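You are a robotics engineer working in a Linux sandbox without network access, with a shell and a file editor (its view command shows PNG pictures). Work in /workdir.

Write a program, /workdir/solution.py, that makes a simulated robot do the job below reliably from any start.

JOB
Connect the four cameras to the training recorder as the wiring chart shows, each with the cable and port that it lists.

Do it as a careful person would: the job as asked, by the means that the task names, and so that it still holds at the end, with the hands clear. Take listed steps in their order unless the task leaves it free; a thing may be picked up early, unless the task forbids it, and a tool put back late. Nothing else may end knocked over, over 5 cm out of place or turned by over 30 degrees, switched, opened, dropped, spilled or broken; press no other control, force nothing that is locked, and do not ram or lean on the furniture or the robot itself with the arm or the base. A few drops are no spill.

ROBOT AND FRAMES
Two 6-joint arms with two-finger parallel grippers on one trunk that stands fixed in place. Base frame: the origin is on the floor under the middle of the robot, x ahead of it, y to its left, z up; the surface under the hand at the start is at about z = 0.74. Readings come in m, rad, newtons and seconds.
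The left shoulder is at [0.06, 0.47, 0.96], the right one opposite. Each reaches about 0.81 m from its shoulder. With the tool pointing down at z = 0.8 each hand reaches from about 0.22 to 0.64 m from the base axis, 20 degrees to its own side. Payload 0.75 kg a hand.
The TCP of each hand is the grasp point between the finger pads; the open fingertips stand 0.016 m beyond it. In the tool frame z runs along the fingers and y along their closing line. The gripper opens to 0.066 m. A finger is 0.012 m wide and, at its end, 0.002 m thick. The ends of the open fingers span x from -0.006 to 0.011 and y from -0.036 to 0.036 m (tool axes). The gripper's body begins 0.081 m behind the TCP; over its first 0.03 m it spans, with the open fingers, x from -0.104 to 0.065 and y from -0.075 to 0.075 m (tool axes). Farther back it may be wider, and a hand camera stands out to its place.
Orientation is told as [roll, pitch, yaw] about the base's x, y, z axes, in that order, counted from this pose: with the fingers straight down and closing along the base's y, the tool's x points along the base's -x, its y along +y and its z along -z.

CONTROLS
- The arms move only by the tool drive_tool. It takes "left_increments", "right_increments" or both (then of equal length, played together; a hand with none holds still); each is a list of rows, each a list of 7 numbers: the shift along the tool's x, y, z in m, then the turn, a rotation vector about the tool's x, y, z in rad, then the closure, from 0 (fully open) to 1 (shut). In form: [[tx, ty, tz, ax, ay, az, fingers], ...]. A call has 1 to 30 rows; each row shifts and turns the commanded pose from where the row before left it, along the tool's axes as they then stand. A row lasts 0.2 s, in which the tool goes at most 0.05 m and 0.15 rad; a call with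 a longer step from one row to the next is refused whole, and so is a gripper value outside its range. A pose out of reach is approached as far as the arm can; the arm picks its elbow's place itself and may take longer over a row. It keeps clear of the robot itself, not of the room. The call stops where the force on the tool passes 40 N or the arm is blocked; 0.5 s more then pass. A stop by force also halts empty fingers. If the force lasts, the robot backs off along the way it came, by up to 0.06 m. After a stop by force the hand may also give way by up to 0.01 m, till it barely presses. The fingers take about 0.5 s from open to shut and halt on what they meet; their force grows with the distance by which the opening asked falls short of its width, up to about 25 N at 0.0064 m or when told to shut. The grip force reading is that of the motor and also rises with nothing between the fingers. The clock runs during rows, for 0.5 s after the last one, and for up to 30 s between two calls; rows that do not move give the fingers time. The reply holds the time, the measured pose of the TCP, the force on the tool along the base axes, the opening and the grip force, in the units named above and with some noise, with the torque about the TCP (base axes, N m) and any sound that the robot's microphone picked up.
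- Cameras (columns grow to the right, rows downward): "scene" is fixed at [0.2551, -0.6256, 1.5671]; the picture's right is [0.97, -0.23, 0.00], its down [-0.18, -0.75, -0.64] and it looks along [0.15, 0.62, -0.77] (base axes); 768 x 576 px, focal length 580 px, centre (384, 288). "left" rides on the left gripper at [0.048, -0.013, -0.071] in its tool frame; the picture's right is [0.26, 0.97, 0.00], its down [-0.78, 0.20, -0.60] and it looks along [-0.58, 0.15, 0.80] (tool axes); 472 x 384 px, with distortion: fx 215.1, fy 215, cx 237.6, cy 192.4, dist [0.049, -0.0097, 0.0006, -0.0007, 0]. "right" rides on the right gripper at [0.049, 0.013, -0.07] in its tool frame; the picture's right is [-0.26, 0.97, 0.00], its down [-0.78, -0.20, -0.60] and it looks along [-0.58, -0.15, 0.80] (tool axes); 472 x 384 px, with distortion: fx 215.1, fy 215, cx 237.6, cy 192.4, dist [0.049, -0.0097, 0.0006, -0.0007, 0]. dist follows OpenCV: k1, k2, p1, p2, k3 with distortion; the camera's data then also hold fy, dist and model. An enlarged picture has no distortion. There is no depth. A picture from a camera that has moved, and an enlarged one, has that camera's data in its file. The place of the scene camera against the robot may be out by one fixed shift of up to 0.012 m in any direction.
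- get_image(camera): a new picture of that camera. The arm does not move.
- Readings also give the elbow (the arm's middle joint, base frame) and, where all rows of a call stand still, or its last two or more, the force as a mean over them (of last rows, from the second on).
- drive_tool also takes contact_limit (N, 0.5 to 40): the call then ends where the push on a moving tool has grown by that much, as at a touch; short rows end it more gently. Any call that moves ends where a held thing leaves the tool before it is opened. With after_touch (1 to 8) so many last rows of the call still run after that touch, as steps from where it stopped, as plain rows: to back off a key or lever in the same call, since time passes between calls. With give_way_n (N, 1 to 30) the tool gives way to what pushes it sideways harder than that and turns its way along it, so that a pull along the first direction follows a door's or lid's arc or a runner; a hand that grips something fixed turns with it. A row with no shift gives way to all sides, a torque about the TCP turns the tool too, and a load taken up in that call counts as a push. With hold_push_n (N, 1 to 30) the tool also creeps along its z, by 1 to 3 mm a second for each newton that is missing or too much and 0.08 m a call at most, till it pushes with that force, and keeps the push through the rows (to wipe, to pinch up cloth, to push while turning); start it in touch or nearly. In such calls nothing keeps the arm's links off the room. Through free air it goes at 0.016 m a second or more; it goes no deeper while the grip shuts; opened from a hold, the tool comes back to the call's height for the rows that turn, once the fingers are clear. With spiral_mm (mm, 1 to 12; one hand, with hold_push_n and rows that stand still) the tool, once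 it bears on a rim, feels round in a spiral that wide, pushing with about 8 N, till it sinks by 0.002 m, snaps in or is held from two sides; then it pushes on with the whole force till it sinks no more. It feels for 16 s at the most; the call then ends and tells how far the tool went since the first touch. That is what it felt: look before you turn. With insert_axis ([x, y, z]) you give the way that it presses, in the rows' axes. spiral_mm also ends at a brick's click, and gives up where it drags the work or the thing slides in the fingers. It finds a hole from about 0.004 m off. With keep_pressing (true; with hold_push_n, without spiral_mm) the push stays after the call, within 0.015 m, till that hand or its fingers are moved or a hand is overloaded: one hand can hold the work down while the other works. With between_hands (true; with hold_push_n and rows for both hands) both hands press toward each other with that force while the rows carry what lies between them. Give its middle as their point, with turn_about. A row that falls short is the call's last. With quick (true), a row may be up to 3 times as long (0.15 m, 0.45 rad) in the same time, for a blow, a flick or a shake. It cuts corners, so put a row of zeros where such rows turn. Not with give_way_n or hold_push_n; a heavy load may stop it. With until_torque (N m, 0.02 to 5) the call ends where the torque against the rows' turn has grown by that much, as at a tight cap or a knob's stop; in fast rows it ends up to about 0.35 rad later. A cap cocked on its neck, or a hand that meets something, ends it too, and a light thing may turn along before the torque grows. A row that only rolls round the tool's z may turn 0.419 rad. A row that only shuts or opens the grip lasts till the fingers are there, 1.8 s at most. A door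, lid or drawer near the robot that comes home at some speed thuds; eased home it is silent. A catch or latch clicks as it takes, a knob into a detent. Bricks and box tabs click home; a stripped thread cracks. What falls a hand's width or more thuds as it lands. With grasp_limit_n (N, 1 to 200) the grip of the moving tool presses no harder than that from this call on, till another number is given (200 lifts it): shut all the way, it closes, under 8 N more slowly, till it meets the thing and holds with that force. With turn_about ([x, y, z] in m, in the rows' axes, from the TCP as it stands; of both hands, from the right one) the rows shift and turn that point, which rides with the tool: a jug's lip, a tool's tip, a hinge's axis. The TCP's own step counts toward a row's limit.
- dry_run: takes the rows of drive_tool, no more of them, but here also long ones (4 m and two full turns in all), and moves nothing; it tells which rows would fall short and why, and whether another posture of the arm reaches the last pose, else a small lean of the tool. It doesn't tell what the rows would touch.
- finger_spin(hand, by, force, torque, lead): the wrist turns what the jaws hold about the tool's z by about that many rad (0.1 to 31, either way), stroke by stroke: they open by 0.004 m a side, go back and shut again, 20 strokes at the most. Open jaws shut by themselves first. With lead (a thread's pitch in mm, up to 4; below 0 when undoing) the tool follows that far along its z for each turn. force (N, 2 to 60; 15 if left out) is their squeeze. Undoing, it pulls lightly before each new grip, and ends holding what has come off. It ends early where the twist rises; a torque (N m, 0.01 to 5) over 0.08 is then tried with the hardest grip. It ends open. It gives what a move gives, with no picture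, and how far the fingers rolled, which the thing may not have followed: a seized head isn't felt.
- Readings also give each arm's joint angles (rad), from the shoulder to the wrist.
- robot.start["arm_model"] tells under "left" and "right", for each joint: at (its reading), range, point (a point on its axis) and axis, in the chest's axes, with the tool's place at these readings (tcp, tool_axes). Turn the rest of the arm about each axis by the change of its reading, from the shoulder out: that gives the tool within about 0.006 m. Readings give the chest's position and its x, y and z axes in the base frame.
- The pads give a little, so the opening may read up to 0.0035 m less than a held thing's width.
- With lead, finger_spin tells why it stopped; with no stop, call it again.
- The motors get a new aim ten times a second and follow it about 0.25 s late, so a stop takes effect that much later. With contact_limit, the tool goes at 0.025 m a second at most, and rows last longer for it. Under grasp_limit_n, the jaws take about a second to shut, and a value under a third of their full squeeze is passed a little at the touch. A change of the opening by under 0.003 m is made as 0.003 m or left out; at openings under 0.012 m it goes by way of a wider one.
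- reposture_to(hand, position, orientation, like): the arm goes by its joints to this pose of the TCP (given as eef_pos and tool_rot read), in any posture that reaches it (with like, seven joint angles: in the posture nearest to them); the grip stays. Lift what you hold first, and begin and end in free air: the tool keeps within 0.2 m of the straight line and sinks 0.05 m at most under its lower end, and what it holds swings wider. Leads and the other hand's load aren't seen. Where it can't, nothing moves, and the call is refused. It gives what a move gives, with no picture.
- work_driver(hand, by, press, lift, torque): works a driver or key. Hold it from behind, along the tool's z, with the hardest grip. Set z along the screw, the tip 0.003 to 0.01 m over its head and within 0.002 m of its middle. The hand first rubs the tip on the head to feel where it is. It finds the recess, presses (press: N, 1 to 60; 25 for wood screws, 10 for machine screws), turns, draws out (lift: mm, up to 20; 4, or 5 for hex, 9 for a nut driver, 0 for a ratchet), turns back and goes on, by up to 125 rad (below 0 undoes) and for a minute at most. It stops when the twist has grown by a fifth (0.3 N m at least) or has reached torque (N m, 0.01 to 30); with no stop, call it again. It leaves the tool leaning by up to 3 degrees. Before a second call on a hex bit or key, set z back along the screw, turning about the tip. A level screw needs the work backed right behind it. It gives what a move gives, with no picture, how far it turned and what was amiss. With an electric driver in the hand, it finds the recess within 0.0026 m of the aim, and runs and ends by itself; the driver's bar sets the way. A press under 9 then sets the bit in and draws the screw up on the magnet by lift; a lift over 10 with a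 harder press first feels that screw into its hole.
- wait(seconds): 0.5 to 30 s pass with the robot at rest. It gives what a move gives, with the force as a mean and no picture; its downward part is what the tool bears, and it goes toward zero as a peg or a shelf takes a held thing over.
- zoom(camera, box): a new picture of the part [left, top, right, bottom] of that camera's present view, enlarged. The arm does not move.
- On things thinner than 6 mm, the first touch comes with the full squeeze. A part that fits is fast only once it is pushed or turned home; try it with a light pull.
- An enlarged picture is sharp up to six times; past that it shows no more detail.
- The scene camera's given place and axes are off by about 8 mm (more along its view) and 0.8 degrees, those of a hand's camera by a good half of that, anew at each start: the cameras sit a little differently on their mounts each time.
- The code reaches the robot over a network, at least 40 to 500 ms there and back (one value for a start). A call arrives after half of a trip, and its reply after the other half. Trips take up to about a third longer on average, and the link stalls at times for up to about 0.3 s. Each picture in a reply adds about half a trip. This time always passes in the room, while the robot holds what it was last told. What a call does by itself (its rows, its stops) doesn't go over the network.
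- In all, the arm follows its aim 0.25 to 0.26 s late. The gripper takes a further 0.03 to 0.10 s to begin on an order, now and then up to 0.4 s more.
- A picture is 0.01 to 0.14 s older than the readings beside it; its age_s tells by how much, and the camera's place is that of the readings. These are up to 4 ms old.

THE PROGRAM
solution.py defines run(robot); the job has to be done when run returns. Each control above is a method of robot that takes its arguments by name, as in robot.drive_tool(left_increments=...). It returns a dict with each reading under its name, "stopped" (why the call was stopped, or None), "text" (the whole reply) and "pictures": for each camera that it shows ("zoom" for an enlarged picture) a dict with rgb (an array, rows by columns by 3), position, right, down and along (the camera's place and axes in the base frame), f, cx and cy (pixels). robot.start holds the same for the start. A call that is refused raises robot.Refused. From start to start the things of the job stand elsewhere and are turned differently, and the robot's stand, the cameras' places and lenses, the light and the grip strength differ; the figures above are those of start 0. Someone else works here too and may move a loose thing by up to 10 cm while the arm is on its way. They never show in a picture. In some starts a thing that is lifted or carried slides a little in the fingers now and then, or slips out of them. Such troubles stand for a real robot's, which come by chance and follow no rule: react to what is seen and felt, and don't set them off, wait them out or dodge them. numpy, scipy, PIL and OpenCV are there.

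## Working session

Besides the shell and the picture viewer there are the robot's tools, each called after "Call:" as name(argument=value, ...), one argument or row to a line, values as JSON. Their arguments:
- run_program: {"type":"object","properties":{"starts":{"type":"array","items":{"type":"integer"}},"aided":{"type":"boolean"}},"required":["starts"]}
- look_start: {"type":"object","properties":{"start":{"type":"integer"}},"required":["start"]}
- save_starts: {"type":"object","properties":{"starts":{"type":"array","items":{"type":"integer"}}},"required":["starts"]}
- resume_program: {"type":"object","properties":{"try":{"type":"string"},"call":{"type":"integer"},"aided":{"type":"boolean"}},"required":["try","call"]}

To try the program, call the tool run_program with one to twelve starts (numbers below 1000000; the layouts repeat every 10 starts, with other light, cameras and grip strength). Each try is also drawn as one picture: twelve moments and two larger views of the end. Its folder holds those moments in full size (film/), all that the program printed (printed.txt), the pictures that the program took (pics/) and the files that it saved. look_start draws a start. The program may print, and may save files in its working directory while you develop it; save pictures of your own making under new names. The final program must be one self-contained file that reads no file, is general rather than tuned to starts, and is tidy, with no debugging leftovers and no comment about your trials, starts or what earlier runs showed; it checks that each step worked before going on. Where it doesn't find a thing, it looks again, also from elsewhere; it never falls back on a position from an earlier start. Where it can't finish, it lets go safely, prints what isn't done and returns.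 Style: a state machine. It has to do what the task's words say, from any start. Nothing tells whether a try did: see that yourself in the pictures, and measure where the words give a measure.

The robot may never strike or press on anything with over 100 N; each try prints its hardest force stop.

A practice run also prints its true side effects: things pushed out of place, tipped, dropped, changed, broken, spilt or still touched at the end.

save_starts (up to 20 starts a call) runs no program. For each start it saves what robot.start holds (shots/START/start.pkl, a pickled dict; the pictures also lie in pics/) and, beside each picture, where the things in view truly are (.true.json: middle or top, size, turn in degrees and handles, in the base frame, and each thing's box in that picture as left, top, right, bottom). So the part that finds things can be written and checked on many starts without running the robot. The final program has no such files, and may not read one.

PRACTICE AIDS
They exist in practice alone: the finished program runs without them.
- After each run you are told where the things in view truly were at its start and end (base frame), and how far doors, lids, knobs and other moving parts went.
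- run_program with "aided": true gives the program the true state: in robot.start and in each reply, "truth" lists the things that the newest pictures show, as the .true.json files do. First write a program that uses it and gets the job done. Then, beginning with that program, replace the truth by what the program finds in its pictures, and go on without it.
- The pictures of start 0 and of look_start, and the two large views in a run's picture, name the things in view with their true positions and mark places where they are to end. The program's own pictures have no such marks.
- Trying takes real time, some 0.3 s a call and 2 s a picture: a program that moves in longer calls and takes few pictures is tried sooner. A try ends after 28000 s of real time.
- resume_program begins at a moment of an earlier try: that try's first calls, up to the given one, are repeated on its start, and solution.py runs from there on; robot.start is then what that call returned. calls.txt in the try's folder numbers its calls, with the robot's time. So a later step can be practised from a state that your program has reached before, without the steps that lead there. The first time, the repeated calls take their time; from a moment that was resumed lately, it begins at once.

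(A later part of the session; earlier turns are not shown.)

```bash
cd /workdir && cat src/55_plan.py src/50_hand.py
```

```text
# ---------------------------------------------------------------- choosing what to take, and how

SEATED_DEPTH = NOSE_LENGTH
HOVER = 0.11
TAILS = (1, 3, 5, 7, 9, 12, 15, 18, 22, 26)


class Grip:
    """A way to pinch a lying plug or cable: the fingers tilted along it, skewed across it and rolled
    about it. Shutting them squares it up."""

    def __init__(self, tilt, skew=0, roll=0, best_tilt=25):
        self.tilt, self.roll, self.square = tilt, roll * DEG, skew == 0 and roll == 0
        self.R = turn(Z * skew * DEG) @ turn(X * roll * DEG) @ turn(-Y * tilt * DEG) @ FINGERS_DOWN
        self.span = BOOT_WIDTH / np.cos(skew * DEG) + 10 * MM * abs(np.tan(skew * DEG))
        self.cost = abs(tilt - best_tilt) / 12 + (abs(skew) / 18) ** 1.3 + (abs(roll) / 20) ** 1.3
        self.tool = self.placed(self.span + 10 * MM)
        self.held = self.tool.inverse if self.square else Grip(tilt).held
        self.name = (tilt, skew, roll)  #D

    def cost_at(self, roll):
        """What the grip costs on a plug that is rolled so far. Fingers far askew would jam on its edges."""
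        askew = abs(wrap(4 * (roll - self.roll))) / 4
        return self.cost + (askew / (14 * DEG)) ** 1.3 + 3 * (abs(roll - self.roll) > 45 * DEG) + 20 * (askew > 24 * DEG)

    def placed(self, opening, back=0.0, roll=0.0):
        """The tool, its fingertips just over the bench, in the frame that the plug would have if it were not rolled."""
        tips = np.vstack([finger_corners(side, opening, 0)[:4] for side in (1, -1)]) @ self.R.T
        height, closing = 1.2 * MM - BOOT_HEIGHT / 2 - tips[:, 2].min(), self.R[:, 1]
        middle = BOOT_MIDDLE - X * back - tips.mean(0)
        middle += closing * closing[2] * (on_edge(roll) - height - tips[:, 2].mean()) / (1 - closing[2] ** 2)
        return Pose([middle[0], middle[1], height], self.R)

    def fitted(self, view, others, plug):
        """The opening and the place along the plug that keep the fingertips clearest of other things:
        the share of their way that is covered, the opening, and how far back from the boot's middle."""
        ways = []
        for margin, back in product((12 * MM, 9 * MM, 6 * MM), (0, 3 * MM, 6 * MM, -3 * MM * (self.tilt > 22))):
            opening = self.span + margin
            sweep = lattice(np.linspace(-6.5, 6.5, 7) * MM, np.linspace(-1, 1, 25) * (opening / 2 + 3.5 * MM), [0]) @ self.R.T
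            covered = view.read(others, view.project(plug(sweep * [1, 1, 0] + BOOT_MIDDLE - [back, 0, 2 * MM]))).mean()
            ways.append((covered + 3 * abs(back) - 3 * margin, covered, opening, back))
        return min(ways)[1:]


PLUG_GRIPS = [Grip(tilt, skew, roll) for tilt, skew, roll in product(
    (25, 32, 40, 21, 17, 8, -5, -20, -35), (0, 15, -15, 30, -30, 42, -42, 54, -54), (0, 9, -9, 17, -17, 26, -26, 35, -35, 44, -44))
    if abs(tilt) + abs(roll) < 68]
CABLE_GRIPS = [Grip(*angles, 8) for angles in product((8, 25, -12, -30), (0, 25, -25), (0, 12, -12))]


def backed(tool, distance):
    return tool @ Pose(-Z * distance)


def at_socket(socket_pose, held, depth, aside=0.0, up=0.0):
    """The tool's pose that puts the held plug's tip that deep into a socket."""
    return socket_pose @ Pose([depth - NOSE_LENGTH, aside, up]) @ held.inverse


def insertion_cost(hand, socket, held, spare=0.0):
    """How awkward it is to plug in with the plug held so; infinite where the hand cannot."""
    home, before = (at_socket(socket.pose, held, depth) for depth in (SEATED_DEPTH, -0.04))
    if not (hand.can(home, spare / 2, spare) and hand.can(before, spare, spare)):
        return np.inf
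    stretch = np.linalg.norm(home(-Z * WRIST_TO_TCP) - hand.chain.shoulder)
    return (100 * max(0, stretch - 0.545) + 12 * max(0, 0.25 - hand.chain.posture(before)[4])
            + 2 * socket.setbacks[hand.side])


def inserters(socket, hands):
    """The hands and square grips that serve for a socket, with how much worse each is than the best."""
    costs = {(hand, grip): grip.cost + insertion_cost(hand, socket, grip.held, 2 * MM)
             + sum(3 * np.isinf(insertion_cost(hand, socket, grip.held @ pitched(slip))) for slip in (-3 * DEG, 3 * DEG))
             for hand in hands for grip in PLUG_GRIPS if grip.square}
    return {way: cost - min(costs.values()) for way, cost in costs.items() if cost < np.inf}


def can_take(hand, plug, grip, spare=0.0):
    return all(hand.can(backed(plug @ grip.tool, distance), 3 * MM + spare, spare) for distance in (0, 0.04, HOVER))


def other_things(view, cable, plug):
    """Where the picture shows cables, other than the plug (or the stretch of cable) at that pose."""
    own = grow(view.mask(*(plug(solid) for solid in (BOOT, CONE, NOSE, STUB))), 1 + 0.7 * MM * view.scale(plug.t))
    return np.float32(view.coloured & ~(own & grow(cable.pixels(view), 2)))


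class Sighting:
    """A cable's loose end, with the trail behind it and how doubtful it is: the pose of its plug or, where that
    is hidden, of the last that shows of the cable. mate is the cable's other plug, if that shows too."""

    def __init__(self, cable, pose, trail, doubt, roll=0.0, hidden=False):
        self.cable, self.pose, self.trail, self.doubt = cable, pose, trail, doubt
        self.roll, self.hidden, self.mate = roll, hidden, None


def on_bench(view, point):
    """Where on the bench a point above it seems to lie."""
    return view.hit(view.project(point), Z * LYING_Z, Z)


def bench_points(view, chosen):
    """The points on the bench behind those of the chosen pixels that are vivid."""
    pixels = np.argwhere((chosen & (view.saturation > VIVID) & ~view.fingers)[::3, ::3])
    return view.hit(pixels[:, ::-1] * 3, Z * LYING_Z, Z)


def loose_plugs(views, cable, devices, expected=None):
    """The cable's loose plugs that the last of the pictures shows; seated ones and mirror images are left out."""
    view, sightings = views[-1], []
    plugs = find_plugs(view, cable)
    if expected:
        plugs.append(best_heading(view, plug_evidence(view, cable), expected(BOOT_MIDDLE),
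                                  expected.heading + np.arange(-12, 13, 4) * DEG, 0.015))
    seated = [on_bench(view, seat(way * BOOT_MIDDLE)) for seat in cable.seats for way in (1, -1)]
    for score, pose in plugs:
        middle = pose(BOOT_MIDDLE)
        apart = 0.008 + 0.035 * np.linalg.norm(middle - view.camera.t)
        if clearance(devices, middle[None]) < 0 or any(np.linalg.norm(middle - seat) < apart for seat in seated):
            continue
        fit = fit_plug(view, cable, pose, 3 * MM, 0)
        if fit.share > 0.4:
            trail = max((trace_cable(seen, plug_evidence(seen, cable), pose, 20) for seen in views), key=len)
            doubt = 8 * max(0, 0.85 - score) + 10 * max(0, 0.8 - fit.share)
            sightings.append(Sighting(cable, pose, trail, doubt, roll_of(fit.pose) * (fit.count > 35)))
    sightings.sort(key=lambda sighting: sighting.doubt)
    sightings = [sighting for k, sighting in enumerate(sightings) if all(
        np.linalg.norm(sighting.pose(BOOT_MIDDLE) - other.pose(BOOT_MIDDLE)) > 12 * MM for other in sightings[:k])]
    sightings = sightings[:len(cable.open_sockets)]
    if len(sightings) == 2:
        sightings[0].mate, sightings[1].mate = sightings[1].pose, sightings[0].pose
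    return sightings


def hidden_ends(view, cable):
    """The places where the cable ends or passes out of sight, other than at a seated plug."""
    def trace(point, heading, length):
        return trace_cable(view, evidence, level(point, heading) @ Pose(-CONE_END), length)

    evidence, points = plug_evidence(view, cable), bench_points(view, cable.pixels(view))
    legs = [pose.t for seat in cable.seats for pose in trace(on_bench(view, seat(CONE_END)), seat.heading, 15)]
    legs, ends = cKDTree([np.zeros(3)] + legs), []
    trails = [trace(point, heading * DEG, 65) for point in points[::len(points) // 10 + 1] for heading in range(0, 360, 60)]
    for trail in sorted((trail for trail in trails if len(trail) > 8), key=len, reverse=True):
        end, *back = (pose @ level([0, 0, 0], np.pi) for pose in trail[::-1])
        at_rim = view.read(view.fingers, view.project(end(FEELER + X * 0.035)), 1).max() > 0
        seated = (legs.query([pose.t for pose in back[:10]])[0] < 7 * MM).sum() > 3
        if not seated and all(np.linalg.norm(end.t - other.pose.t) > 0.03 for other in ends):
            ends.append(Sighting(cable, end, back[2:], 6 - len(back) / 10 + 7 * at_rim, hidden=True))
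    return sorted(ends, key=lambda end: end.doubt)[:2]


def shows_plug(view, socket):
    """Whether the picture shows the cable's plug standing in the socket."""
    if not view.inside(view.project(socket.pose(BOOT))).all():
        return False
    score = match_plug(view, plug_evidence(view, socket.cable), socket.pose, 0.006)[0]
    dbg('shows', socket.name, round(score, 2))  #D
    return score > 0.5


class Pick:
    """A plan to take a plug for a socket: by its boot, or by its cable so many centimetres behind it (tail).
    final is the grip with which the same hand plugs it in; without one the plug is only moved to a better place."""

    def __init__(self, sighting, socket, hand, grip, spot, tail, cost, final=None):
        self.socket, self.hand, self.grip, self.spot, self.tail, self.final = socket, hand, grip, spot, tail, final
        self.regrips_left = 2
        self.plug, self.cable = sighting.pose, sighting.cable
        self.origin, self.hover = self.plug.t, backed(spot @ grip.tool, HOVER)
        self.doubt = sighting.doubt + sum(1.5 + 4 * (way in (tail, None)) for place, way in self.cable.tried
                                          if np.linalg.norm(place - self.origin) < 0.03)
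        self.cost = cost + self.doubt + (tail and 4 + tail / 4) + (0 if final else 3 + 2 * len(self.cable.laid))
        self.cost += sum(socket.setbacks.values()) + 12 * np.linalg.norm(socket.pose.t - self.origin)
        self.cost += 0 if self.cable.begun else 30 + 60 * (self.origin[0] + (sighting.mate or self.plug).t[0])
        other, = (s for s in self.cable.sockets if s is not socket)
        self.cost += 7 * (socket.framed and not other.filled)
        if sighting.mate and other.pose:
            mate_on_left = self.plug.inverse(sighting.mate.t)[1] > 0
            self.cost += 8 * (mate_on_left != (other.pose.t[1] > socket.pose.t[1]))


def plan_picks(sighting, sockets, hands, views):
    """All ways to go on with a loose end."""
    spots = {tail: sighting.trail[tail] @ Pose(-BOOT_MIDDLE) for tail in TAILS if tail < len(sighting.trail) - 1}
    ways = {socket: inserters(socket, hands) for socket in sockets}
    picks = []
    for tail, spot in (spots if sighting.hidden else {0: sighting.pose, **spots}).items():
        view = max(views, key=lambda view: view.scale(spot.t) * (view.read(view.fingers, view.project(spot(BOOT)), 1).max() < 1))
        others, roll = other_things(view, sighting.cable, spot), 0 if tail else sighting.cable.roll
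        grips = sorted(CABLE_GRIPS if tail else PLUG_GRIPS, key=lambda grip: grip.cost_at(roll))[:250]
        for hand in hands:
            for grip in islice((grip for grip in grips if can_take(hand, spot, grip)), 1 if tail else 14):
                cost = grip.cost_at(roll) + 30 * grip.fitted(view, others, spot)[0]
                for socket in filter(ways.get, ways):
                    picks.append(Pick(sighting, socket, hand, grip, spot, tail, cost))
                    finals = {square: more - square.cost if square.tilt == grip.tilt else more + 2
                              for (inserter, square), more in ways[socket].items() if inserter is hand}
                    if finals and not tail and abs(roll - grip.roll) < 45 * DEG:
                        final = min(finals, key=finals.get)
                        picks.append(Pick(sighting, socket, hand, grip, spot, tail, cost + finals[final], final))
    return picks


def next_takers(pick, hands):
    """The hands that serve well for the pick's socket, with the grips in which they would take the plug.
    A twisted cable rolls its plug back the same way wherever that is laid."""
    return [(hand, min((grip for grip in PLUG_GRIPS if grip.tilt == square.tilt), key=lambda grip: grip.cost_at(pick.cable.roll)))
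            for (hand, square), cost in inserters(pick.socket, hands).items() if cost < 1.2]


def room_around(pick, views):
    """A function that tells how far other cables, and the seated end of its own, stay from the plug at some place."""
    points = [np.zeros(3)] + [bench_points(view, ~pick.cable.pixels(view)) for view in views]
    for view, seat in product(views, pick.cable.seats):
        own = bench_points(view, pick.cable.pixels(view))
        points.append(own[np.linalg.norm(own - seat.t, axis=1) < 0.12])
    others, plug = cKDTree(np.vstack(points)), lattice([-0.025, -0.01, 0.01], [0], [0])
    return lambda place: others.query(place(plug))[0].min()


def resting_places(pick, views):
    """Places to leave the plug at, the best first: clear, on the way to its socket, and in line with its cable."""
    def cost(place):
        pull, shift = place(-X * 0.05) - pick.plug(-X * 0.16), np.linalg.norm(place.t - pick.plug.t)
        return (10 * abs(shift - 0.05) + 6 * np.linalg.norm(place.t - pick.socket.pose.t)
                + 30 * max(0, 0.11 - np.linalg.norm(pull)) + 120 * max(0, 0.04 - room(place))
                + (wrap(place.heading - np.arctan2(pull[1], pull[0])) / (40 * DEG)) ** 2
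                + sum(100 * max(0, np.linalg.norm(place.t - seat.t) - 0.45) for seat in pick.cable.seats)
                + sum(40 * max(0, 0.08 - np.linalg.norm(place.t - earlier)) for earlier in pick.cable.laid))

    room = room_around(pick, views)
    return sorted((level([x, y, LYING_Z], heading * DEG) for x, y, heading in lattice(
        np.arange(0.27, 0.46, 0.02), np.arange(-0.36, 0.37, 0.02), np.arange(-120, 121, 15))), key=cost)


def nearby_places(pick, views):
    """Places to press the plug on the bench at, the best first: just clear, and near where it lay."""
    room, shifts = room_around(pick, views), np.arange(-0.15, 0.151, 0.015)
    places = [(20 * np.hypot(x, y) + abs(angle) / 40, level(np.r_[pick.plug.t[:2] + [x, y], LYING_Z], pick.plug.heading + angle * DEG))
              for x, y, angle in lattice(shifts, shifts, np.arange(-90, 91, 15))]
    return [place for _, place in sorted(places, key=lambda entry: entry[0] + 400 * max(0, 0.018 - room(entry[1])))]


def can_leave(hand, held, place, takers):
    """Whether the hand can set the plug down there, and one of the takers, each a hand with a grip, can have it."""
    tool = place @ held.inverse
    return (clearance(hand.obstacles, place(np.array([NOSE_TIP, CONE_END]) + Z * 0.025)) > 0.03
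            and all(hand.can(tool.shifted(Z * z), 0.012, 4 * MM) for z in (0, 0.06))
            and any(can_take(taker, place, grip, 0.012) for taker, grip in takers))
# ---------------------------------------------------------------- hands and what they see

def zoom_box(picture, local, factor):
    """The box that enlarges a camera's view around a point given in its own axes."""
    size = np.array(picture['rgb'].shape[1::-1])
    middle = local[:2] / max(local[2], 0.01) * picture['f'] + [picture['cx'], picture['cy']]
    corner = np.clip(middle - size / factor / 2, 0, size - size / factor)
    return [float(value) for value in (*corner, *(corner + size / factor))]


class Hand(Arm):
    """An arm with the camera that rides on its gripper."""

    def __init__(self, robot, side, readings):
        super().__init__(robot, side, readings)
        self.lens = robot.start['pictures'][side]
        self.mount = self.pose.inverse @ View(self.lens).camera
        self.offset, self.finger_share, self.tilt, self.white = Pose(), 0.6, np.zeros(3), np.ones(3)
        self.obstacles = [STAND]

    @property
    def eye(self):
        """Where the camera really is on the tool."""
        return Pose(R=turn(self.tilt)) @ self.mount @ self.offset

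    def can(self, pose, gap=4 * MM, spare=0.0):
        """Whether the tool reaches the pose and stays clear of everything there."""
        return self.chain.posture(pose, spare) is not None and clearance(self.obstacles, pose(GRIPPER)) > gap

    def route(self, q, goal, height):
        """Poses that rise to that height or more, swing over and come down on the goal; None if there are none."""
        start = self.chain.forward(q)[0]
        lowest = max(height, min(start.t[2], goal.t[2]))
        floor = min(lowest, max(height, TABLE_Z + 0.1)) - 0.012
        for z in lowest + np.arange(0, 0.3, 0.025):
            up, over = (pose.shifted(Z * max(0, z - pose.t[2])) for pose in (start, goal))
            rise = start.line_to(up, 0.02, 0.1) if up.t[2] > start.t[2] else []
            fall = over.line_to(goal, 0.02, 0.1) if over.t[2] > goal.t[2] else []
            first, last = self.chain.track(q, rise), self.chain.posture(over, -5 * MM)
            if first is None or last is None or rise and not self.can(up, -1, -5 * MM):
                continue
            way = self.chain.swing(first[-1], last)
            gap = min(0.02, *(clearance(self.obstacles, pose(LADEN_GRIPPER)) - 2 * MM for pose in (up, over)))
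            if all(pose.t[2] > floor and clearance(self.obstacles, pose(LADEN_GRIPPER)) > gap for pose in way):
                return rise + way + fall
        return None

    def go(self, goal, height=0.0):
        """Travel to the goal, by way of an easy pose if need be; True if the tool got there."""
        if not self.can(goal, 0, -5 * MM):
            dbg('no route: bad goal', fmt(goal))  #D
            return False
        way = self.route(self.joints, goal, height)
        for y, z in ((0.2, 0.86), (0.3, 0.92), (0.15, 1.0)):
            if way is None:
                via = tool_pose([0.35, y * self.sign, z])
                legs = self.route(self.joints, via, height), self.route(self.chain.posture(via), goal, height)
                way = legs[0] + legs[1] if all(legs) else None
        if way is None: dbg('no route', fmt(self.pose), fmt(goal))  #D
        return way is not None and self.move(way) and self.pose.distance(goal)[0] < 0.02

    def look(self, point, factor):
        """An enlarged picture around a point, with the fingers marked in it."""
        box = zoom_box(self.lens, (self.pose @ self.eye).inverse(point), factor)
        view = View(self.robot.zoom(camera=self.side, box=box)['pictures']['zoom'], self.white)
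        view.angles = self.angles_for(view.camera @ self.mount.inverse)
        view.tool = self.chain.forward(view.angles + self.bias)[0]
        view.camera = view.tool @ self.eye
        near, far = (view.mask(view.tool(finger_corners(side, self.width - 0.8 * MM, 55 * MM)))
                     for side in (-self.sign, self.sign))
        view.near_finger, view.fingers = grow(near, 2), grow(near | far, 2)
        return view

    def vantage(self, point, distance, slope, heading=0.0, lean=0.0):
        """The tool's pose from which the camera sees a point just clear of the fingertips, along
        a line that rises by slope from straight down and leans toward the arm's own side."""
        tool = tool_pose(np.zeros(3), heading, slope - 13 * DEG)
        tool = tool.shifted(-tool_pose(point, heading, slope).R[:, 2] * distance - tool(self.mount.t))
        return Pose(point, turn(-X * self.sign * lean)) @ tool

    def close_vantages(self, point, wish=0):
        """Poses from which to look closely at a socket there, first those that face the wished way (degrees)."""
        ways = lattice([0.15, 0.18, 0.21], [48, 40, 32, 56], [0, 15, -15, 30, -30])
        for distance, slope, heading in sorted(ways, key=lambda way: np.abs(way - [0.15, 48, wish]) @ [30, 0.08, 0.08]):
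            pose = self.vantage(point, distance, slope * DEG, heading * DEG)
            if self.can(pose, 0.012) and self.chain.posture(pose)[4] > 0.25:
                yield pose

    def calibrate(self):
        """Over the bare bench: find where the camera sits against the fingertips, and its tint.
        True if the fingers' outline fits well."""
        view = self.look(self.pose(Z * TIP_Z), 1.6)
        guesses = lattice([-7, 0, 7], [-7, 0, 7], [-14, -7, 0, 7, 14]) * MM @ view.camera.R.T
        best = max((fit_edges(view, finger_model(self.width), view.tool.shifted(guess), [8 * MM] * 3 + [0.4 * DEG] * 3,
                              (20, 14, 9, 5, 3, 2), view.tool) for guess in guesses), key=lambda fit: fit.share)
        dbg('fingers', best.count, round(best.share, 2))  #D
        if best.share > self.finger_share:
            self.offset, self.finger_share = self.mount.inverse @ best.pose.inverse @ view.camera, best.share
        bench = view.rgb[~view.fingers & (view.grey > 80) & (view.rgb.max(2) < 245) & (view.saturation < 0.3)]
        if len(bench) > 1000:
            self.white = self.white * np.median(bench / bench.mean(1, keepdims=True), 0)
        return best.share > 0.93


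# ---------------------------------------------------------------- the things of the job

COLOUR_NAMES = {'red': 0, 'orange': 25, 'yellow': 55, 'green': 135, 'blue': 215, 'purple': 265, 'pink': 320}


class Socket:
    """A socket that the chart names."""

    def __init__(self, name, mark, framed, cable):
        self.name, self.mark, self.framed, self.cable = name, mark, framed, cable
        self.pose, self.measured = None, False
        self.filled, self.setbacks = False, {'left': 0, 'right': 0}

    @property
    def boxes(self):
        """The device around the socket, and the plug in it."""
        pose = level(np.r_[self.pose.t[:2], SOCKET_Z], self.pose.heading)
        plug = [(pose, [-0.045, -0.007, -0.007], [0, 0.007, 0.006])] * self.filled
        if self.framed:
            return plug + [(pose, [0, -0.076, -1], [0.2, 0.076, 0.025])]
        return plug + [(pose, [0, -0.049, -1], [0.12, 0.049, 0.039]), (pose, [0.002, -0.04, 0], [0.12, 0.04, 0.09]),
                       (pose, [-0.008, -0.036, 0.06], [0.14, 0.036, 0.118])]


class Cable:
    """A row of the chart: a cable, known by its hue, and its two sockets."""

    def __init__(self, row, hues):
        camera, self.hue, port = row
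        gaps = wrap(np.array(hues) - self.hue) / 2
        self.hues = (gaps[gaps < -1e-6].max(initial=-35 * DEG), gaps[gaps > 1e-6].min(initial=35 * DEG))
        self.name = min(COLOUR_NAMES, key=lambda name: abs(wrap(COLOUR_NAMES[name] * DEG - self.hue)))
        self.sockets = [Socket(f"the {self.name} cable's camera", camera, False, self),
                        Socket(f"the {self.name} cable's recorder port", port, True, self)]
        self.begun, self.roll, self.tried, self.laid = False, 0.0, [], []

    @property
    def open_sockets(self):
        return [socket for socket in self.sockets if socket.measured and not socket.filled]

    @property
    def seats(self):
        return [socket.pose for socket in self.sockets if socket.filled]

    def pixels(self, view):
        offset = np.angle(view.chroma * np.exp(-1j * self.hue))
        return view.coloured & (offset > self.hues[0]) & (offset < self.hues[1])


def identify_sockets(view, sockets, faces, reach):
    """Those of the sockets that show near the given faces, each known by its mark: {socket: pose}."""
    found = {}
    for framed in {socket.framed for socket in sockets}:
        places = [place for face in faces for place in match_sockets(view, face, framed, view.fingers, reach, 0.6 * MM)]
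        tried = []
        for score, pose in sorted(places, key=lambda place: -place[0]):
            pixel, scale = view.project(pose.t), view.scale(pose.t)
            if any(np.linalg.norm(pixel - other) < 8 * MM * scale for other in tried):
                continue
            tried.append(pixel)
            fit = fit_edges(view, socket_model(framed, view.fingers), pose, [0.04] * 3 + [0.06] * 3, (5, 4, 3, 3, 2, 2))
            if fit.share < 0.6:
                continue
            kin = [socket for socket in sockets if socket.framed == framed]
            mark = socket_mark(view, fit.pose, framed)
            if mark is not None:
                kin.sort(key=lambda socket: -(socket.mark @ mark))
                if kin[0].mark @ mark > max(0.6, kin[1].mark @ mark + 0.15):
                    found.setdefault(kin[0], fit.pose)
            elif score > 0.85 and not framed:
                for socket in kin:
                    if socket.pose and np.linalg.norm(socket.pose.t - fit.pose.t) < 0.045:
                        found.setdefault(socket, fit.pose)
    return found


class Sight:
    """A socket's pose as a hand's camera saw it, and how far off (m, rad) that is likely to be."""

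    def __init__(self, hand, view, socket, pose, shift, angle):
        self.hand, self.angles, self.socket, self.seen = hand, view.angles, socket, view.camera.inverse @ pose
        self.doubt = np.repeat([shift, angle], 3)

    @property
    def pose(self):
        return self.hand.chain.forward(self.angles + self.hand.bias)[0] @ self.hand.eye @ self.seen


def reconcile(hands, sights):
    """Find the joints' bias, the cameras' tilt and the sockets' poses that explain the sights best,
    given that all sockets are level, at one height, and face much the same way."""
    sockets = list(dict.fromkeys(sight.socket for sight in sights))
    count, first = len(sockets), 9 * len(hands)
    values = np.concatenate([np.r_[hand.bias, hand.tilt] for hand in hands]
                            + [np.r_[socket.pose.t[:2], socket.pose.heading] for socket in sockets])
    prior = block_diag(np.diag(np.tile([1 / 2.5] * 6 + [1 / 0.5] * 3, len(hands))),
                       np.kron(np.eye(count) - 1 / count, [0, 0, 1 / 0.7])) / DEG
    for tolerance in (1000, 20, 6, 3, 2, 2):
        slopes, misses = [prior], [prior @ values]
        for sight in sights:
            h, s = 9 * hands.index(sight.hand), first + 3 * sockets.index(sight.socket)
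            tool, J = sight.hand.chain.forward(sight.angles + sight.hand.bias)
            seen, slope = tool @ sight.hand.eye @ sight.seen, np.zeros((6, len(values)))
            slope[:, h:h + 6], slope[3:, h + 6:h + 9], slope[[0, 1, 5], [s, s + 1, s + 2]] = J, tool.R, -1
            slope[:3, h:h + 9] += np.cross(slope[3:, h:h + 9].T, seen.t - tool.t).T
            miss = np.r_[seen.t - [*values[s:s + 2], SOCKET_Z], turn_vector(seen.R @ turn(-Z * values[s + 2]))]
            weight = 1 / np.hypot(sight.doubt, miss / tolerance)
            slopes.append(slope * weight[:, None])
            misses.append(miss * weight)
        values = values - np.linalg.lstsq(np.vstack(slopes), np.concatenate(misses), rcond=None)[0]
        for hand, errors in zip(hands, values[:first].reshape(-1, 9)):
            hand.bias, hand.tilt = errors[:6], errors[6:]
    for socket, (x, y, heading) in zip(sockets, values[first:].reshape(-1, 3)):
        socket.pose = level([x, y, SOCKET_Z], heading)
    dbg('reconciled', len(sights), 'rms', round(float(np.sqrt(np.mean(np.square(misses[1:])))), 2), 'last', np.round(miss / np.repeat([MM, DEG], 3), 1), np.round(np.r_[sight.hand.bias, sight.hand.tilt] / DEG, 1))  #D
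```

```bash
cd /workdir && cat src/10_geometry.py src/20_arm.py
```

```text
"""Wire the cameras to the recorder as the wall chart shows."""
from itertools import islice, product, takewhile

import cv2
import numpy as np
from scipy.linalg import block_diag
from scipy.ndimage import gaussian_filter1d, map_coordinates
from scipy.spatial import cKDTree
from scipy.spatial.transform import Rotation

MM = 1e-3
DEG = np.pi / 180
X, Y, Z = np.eye(3)
TABLE_Z = 0.74
FINGERS_DOWN = np.diag([-1.0, 1.0, -1.0])


# ---------------------------------------------------------------- geometry

def turn(vector):
    return cv2.Rodrigues(np.asarray(vector, float))[0]


def turn_vector(matrix):
    return Rotation.from_matrix(matrix).as_rotvec()


def unit(vectors):
    return vectors / (np.linalg.norm(vectors, axis=-1, keepdims=True) + 1e-12)


def wrap(angle):
    return (angle + np.pi) % (2 * np.pi) - np.pi


def orthonormal(matrix):
    u, _, vt = np.linalg.svd(matrix)
    return u @ vt


class Pose:
    """A place t with axes R."""

    def __init__(self, t=(0, 0, 0), R=np.eye(3)):
        self.t, self.R = np.array(t, float), np.array(R, float)

    def __matmul__(self, other):
        return Pose(self.R @ other.t + self.t, self.R @ other.R)

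    def __call__(self, points):
        return np.asarray(points) @ self.R.T + self.t

    @property
    def inverse(self):
        return Pose(-self.R.T @ self.t, self.R.T)

    @property
    def heading(self):
        return np.arctan2(self.R[1, 0], self.R[0, 0])

    def shifted(self, offset):
        return Pose(self.t + offset, self.R)

    def nudged(self, step):
        """Shift by step[:3] and turn by step[3:], both in the pose's own axes."""
        return self @ Pose(step[:3], turn(step[3:]))

    def step_to(self, other):
        return np.r_[self.R.T @ (other.t - self.t), turn_vector(self.R.T @ other.R)]

    def distance(self, other):
        step = self.step_to(other)
        return np.linalg.norm(step[:3]), np.linalg.norm(step[3:])

    def line_to(self, other, stride, swing):
        """Poses along the straight way to other, which is the last of them."""
        length, angle = self.distance(other)
        count = max(1, int(np.ceil(max(length / stride, angle / swing))))
        step = self.step_to(other)
        return [self.nudged(step * (i + 1) / count) for i in range(count)]


def level(point, heading):
    return Pose(point, turn(Z * heading))


def tool_pose(point, heading=0.0, tilt=0.0):
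    """The tool facing along heading, its fingers tilted forward from straight down."""
    return Pose(point, turn(Z * heading) @ turn(-Y * tilt) @ FINGERS_DOWN)


# ---------------------------------------------------------------- arms

FULL_OPENING, FULL_SQUEEZE = 0.066, 200
JOINTS = [0, 1, 3, 4, 5, 6]
UPPER_ARM, UPPER_ARM_LEAN, FOREARM, WRIST_TO_TCP = 0.3059, 0.196, 0.3, 0.1997
LONGEST_REACH = 0.597
JOINT_STIFFNESS = np.array([172, 200, 270, 50, 100, 42])


class Chain:
    """Kinematics of one arm."""

    def __init__(self, model, chest):
        self.zero = np.array(model['at'])[JOINTS]
        self.limits = np.array(model['range'])[JOINTS]
        self.points = chest(np.array(model['point'])[JOINTS])
        self.axes = unit(np.array(model['axis'])[JOINTS] @ chest.R.T)
        self.tool = chest @ Pose(model['tcp'], orthonormal(np.array(model['tool_axes']).T))
        self.shoulder = self.points[1]

    def forward(self, q):
        """The tool's pose and its Jacobian."""
        R, t, axes, points = np.eye(3), np.zeros(3), [], []
        for axis, point, angle in zip(self.axes, self.points, q - self.zero):
            axes.append(R @ axis)
            points.append(R @ point + t)
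            joint = turn(axis * angle)
            t, R = t + R @ (point - joint @ point), R @ joint
        tool = Pose(t, R) @ self.tool
        return tool, np.vstack([np.cross(axes, tool.t - np.array(points)).T, np.transpose(axes)])

    def solve(self, pose, q):
        """The joint angles near q that give the pose, or None."""
        for _ in range(30):
            tool, J = self.forward(q)
            error = np.r_[pose.t - tool.t, turn_vector(pose.R @ tool.R.T)]
            if np.abs(error).max() < 1e-5:
                return q
            step = np.linalg.solve(J.T @ J + 1e-6 * np.eye(6), J.T @ error)
            q = q + step * min(1.0, 0.4 / np.abs(step).max())
        return None

    def posture(self, pose, spare=0.0):
        """The elbow-up joint angles for the pose, or None if it is out of easy reach or needs the wrist nearly straight."""
        x, y, z = pose(-Z * WRIST_TO_TCP) - self.shoulder
        length, azimuth, slope = np.linalg.norm([x, y, z]), np.arctan2(y, x), np.arctan2(np.hypot(x, y), z)
        if length > LONGEST_REACH - spare or np.hypot(x, y) < 0.12:
            return None
        upper = slope - np.arccos((UPPER_ARM ** 2 + length ** 2 - FOREARM ** 2) / (2 * UPPER_ARM * length))
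        fore = slope + np.arccos((FOREARM ** 2 + length ** 2 - UPPER_ARM ** 2) / (2 * FOREARM * length))
        R, way = (turn(Z * azimuth) @ turn(Y * fore)).T @ pose.R, np.sign(self.axes[0, 2])
        q = np.array([way * azimuth, upper - UPPER_ARM_LEAN, fore - upper + UPPER_ARM_LEAN,
                      way * np.arctan2(R[1, 2], R[0, 2]), np.arccos(np.clip(R[2, 2], -1, 1)),
                      way * np.arctan2(R[2, 1], -R[2, 0])])
        room = np.minimum(q - self.limits[:, 0], self.limits[:, 1] - q).min()
        return q if room > 0.05 + 10 * spare and q[4] > 0.08 and abs(q[3]) < 1.6 + 0.8 * q[4] else None

    def track(self, q, poses):
        """The joint angles from q on through the poses, or None."""
        path = [q]
        for pose in poses:
            path.append(self.solve(pose, path[-1]))
            if path[-1] is None:
                return None

    def swing(self, start, goal):
        """The tool's poses while all joints turn evenly from start to goal."""
        poses = [self.forward(q)[0] for q in np.linspace(start, goal, 7)]
        length, angle = 6 * np.max([a.distance(b) for a, b in zip(poses, poses[1:])], 0)
        count = int(max(length / 0.04, angle / 0.13, np.abs(goal - start).max() / 0.15)) + 1
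        return [self.forward(q)[0] for q in np.linspace(start, goal, count + 1)[1:]]


class Arm:
    """One arm with its gripper. Its joints are soft and stick within a band around their aim,
    so a fine move leads each joint by the edge of that band, and by more where it has to push.
    The joints really stand at their readings plus bias; the aim is told in terms of the readings."""

    def __init__(self, robot, side, readings):
        self.robot, self.side, self.readings = robot, side, readings
        self.sign = 1 if side == 'left' else -1
        chest = Pose(readings['chest position'], np.array(readings['chest axes']).T)
        self.chain = Chain(readings['arm_model'][side], chest)
        self.aim, self.bias = self.read_pose, np.zeros(6)
        self.closure = float(np.clip(1 - self.width / FULL_OPENING, 0, 1))
        self.upper_edge = np.array([3, 5, 7, 3, 0, 2]) * 1e-3
        self.shoulder_play = 0.074
        self.strain, self.heard = np.zeros(6), ''

    @property
    def read_pose(self):
        R = Rotation.from_euler('xyz', self.readings[self.side + '_tool_rot']).as_matrix()
        return Pose(self.readings[self.side + '_eef_pos'], R @ FINGERS_DOWN)

    def angles_for(self, read_pose):
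        """The joints' readings that go with a pose near the present one."""
        rough = np.array(self.readings[self.side + '_joint angles'])[JOINTS]
        fine = self.chain.solve(read_pose, rough)
        return rough if fine is None else fine

    @property
    def joints(self):
        return self.angles_for(self.read_pose) + self.bias

    @property
    def pose(self):
        return self.chain.forward(self.joints)[0]

    @property
    def width(self):
        return self.readings[self.side + '_width']

    @property
    def lead(self):
        """How far each joint's aim is ahead of the joint."""
        return self.angles_for(self.aim) - self.angles_for(self.read_pose)

    def lever(self, q):
        return max(0.25, abs(self.chain.forward(q)[1][2, 1]))

    def band(self, q):
        """The width of each joint's band; the shoulder's grows with the arm's weight on it."""
        return np.array([0.005, self.shoulder_play * self.lever(q), 0.011, 0.004, 0.005, 0.004])

    def aim_for(self, q):
        return self.chain.forward(q - self.bias + self.strain)[0]

    def drive(self, aims, rest=0, **options):
        """Pass through the aims, then rest for some rows; True if nothing stopped the arm."""
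        aims = [pose for a, b in zip([self.aim] + aims, aims) for pose in a.line_to(b, 0.045, 0.14)]
        aims += (aims[-1:] or [self.aim]) * rest
        for first in range(0, len(aims), 30):
            rows = []
            for aim in aims[first:first + 30]:
                step = np.round(self.aim.step_to(aim), 4)
                rows.append([*map(float, step), self.closure])
                self.aim = self.aim.nudged(step)
            reply = self.robot.drive_tool(**{self.side + '_increments': rows}, **options)
            self.readings.update(reply)
            self.heard += reply.get('heard') or ''
            if reply['stopped'] or 'out of reach' in reply['text'] or self.aim.distance(self.read_pose)[0] > 0.06:
                self.aim, self.strain = self.read_pose, np.zeros(6)
                return False
        return True

    def open_to(self, width, rest=3):
        self.closure = round(float(np.clip(1 - width / FULL_OPENING, 0, 1)), 3)
        self.drive([], rest)

    def pinch(self, force=FULL_SQUEEZE):
        self.closure = 1.0
        self.drive([], 5, grasp_limit_n=force)

    def relax(self):
        """Stop pushing: aim each joint at the middle of its band."""
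        q, self.strain = self.joints, np.zeros(6)
        self.drive([self.aim_for(q + self.upper_edge - self.band(q) / 2)], 1)

    def follow(self, poses, force=np.zeros(3), at=np.zeros(3), rest=1):
        """Pass through the poses, pushing with a force at a point of the tool.
        Gives the joints' planned path, or None if the arm was stopped."""
        path, aims = self.chain.track(self.joints, poses), []
        if path is None:
            return None
        lead = np.clip(self.lead - self.strain, self.upper_edge - self.band(path[0]), self.upper_edge)
        tool, J = self.chain.forward(path[0])
        self.strain = J.T @ np.r_[force, np.cross(tool.R @ at, force)] / JOINT_STIFFNESS
        for step, q in zip(np.diff(path, axis=0), path[1:]):
            before, lead = lead, np.where(np.abs(step) > 2e-4, self.upper_edge - (step < 0) * self.band(q), lead)
            if not aims and np.abs(lead - before).max() > 0.02:
                aims.append(self.aim_for(path[0] + lead))
            aims.append(self.aim_for(q + lead))
        return path if self.drive(aims, rest) else None

    def move(self, poses):
        """Follow the poses through free air, and learn from where the joints come to rest."""
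        path = self.follow(poses)
        if path is not None:
            self.learn_band(path)
        return path is not None

    def glide(self, goal, stride=0.012):
        return self.move(self.pose.line_to(goal, stride, 0.08))

    def learn_band(self, path):
        """A joint that has surely moved one way at last rests at that edge of its band."""
        q, lead, steps = self.joints, self.lead, np.diff(path, axis=0)
        way, band = np.sign(steps[-1]), self.band(q)
        onward = np.cumprod(steps[::-1] * way > -2e-4, axis=0)
        run = (steps[::-1] * way * onward).sum(0)
        sure = (run > 0.004 + band / 3) | (onward[-1] > 0) & (run > 1e-3) & ((q - path[0]) * way > 2e-3)
        edge = np.where(sure, lead + (way < 0) * band, np.clip(self.upper_edge, lead, lead + band))
        if sure[1] and way[1] < 0:
            self.shoulder_play = np.clip(self.shoulder_play - 0.6 * (edge - self.upper_edge)[1] / self.lever(q), 0.03, 0.13)
            edge[1] = self.upper_edge[1]
        self.upper_edge = np.clip(self.upper_edge + 0.75 * (edge - self.upper_edge), -0.05, 0.05)

    def place(self, goal, tolerance=1.2 * MM, tries=3):
        """Bring the tool's reading close to the goal; False if something stops it."""
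        for _ in range(tries):
            if not self.glide(goal):
                return False
            length, angle = self.pose.distance(goal)
            if length < tolerance and angle < tolerance * 20:
                break
        return True


# ---------------------------------------------------------------- keeping clear

def lattice(xs, ys, zs):
    return np.stack(np.meshgrid(xs, ys, zs), -1).reshape(-1, 3)


GRIPPER = np.vstack([
    lattice([-30, 30], np.linspace(-75, 75, 7), [-75, -110]),
    lattice([-95], [-28, 0, 28], [-105]), lattice([-105], [-28, 0, 28], [-130]), lattice([-62], [-20, 20], [-90]),
    lattice([65], [-25, 0, 25], [-68, -92]), lattice([-42, 42], [-42, 0, 42], [-150, -200, -240]),
    *(lattice([-2 - 0.331 * up, 8 + 0.209 * up], [-14 - 0.43 * up, 14 + 0.43 * up], [16 - up]) for up in range(0, 57, 7))]) * MM
LADEN_GRIPPER = np.vstack([GRIPPER, [-0.02, 0, 0.024]])
STAND_X = 0.168
STAND = (Pose(), [-1, -1, 0], [STAND_X, 1, 0.89])


def clearance(boxes, points):
    """How far the points stay out of the boxes, each given by a pose and two corners."""
    gaps = []
    for pose, low, high in boxes:
        local = (points - pose.t) @ pose.R
        gaps.append(np.maximum(low - local, local - high).max(1).min())
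    return min(gaps)
```

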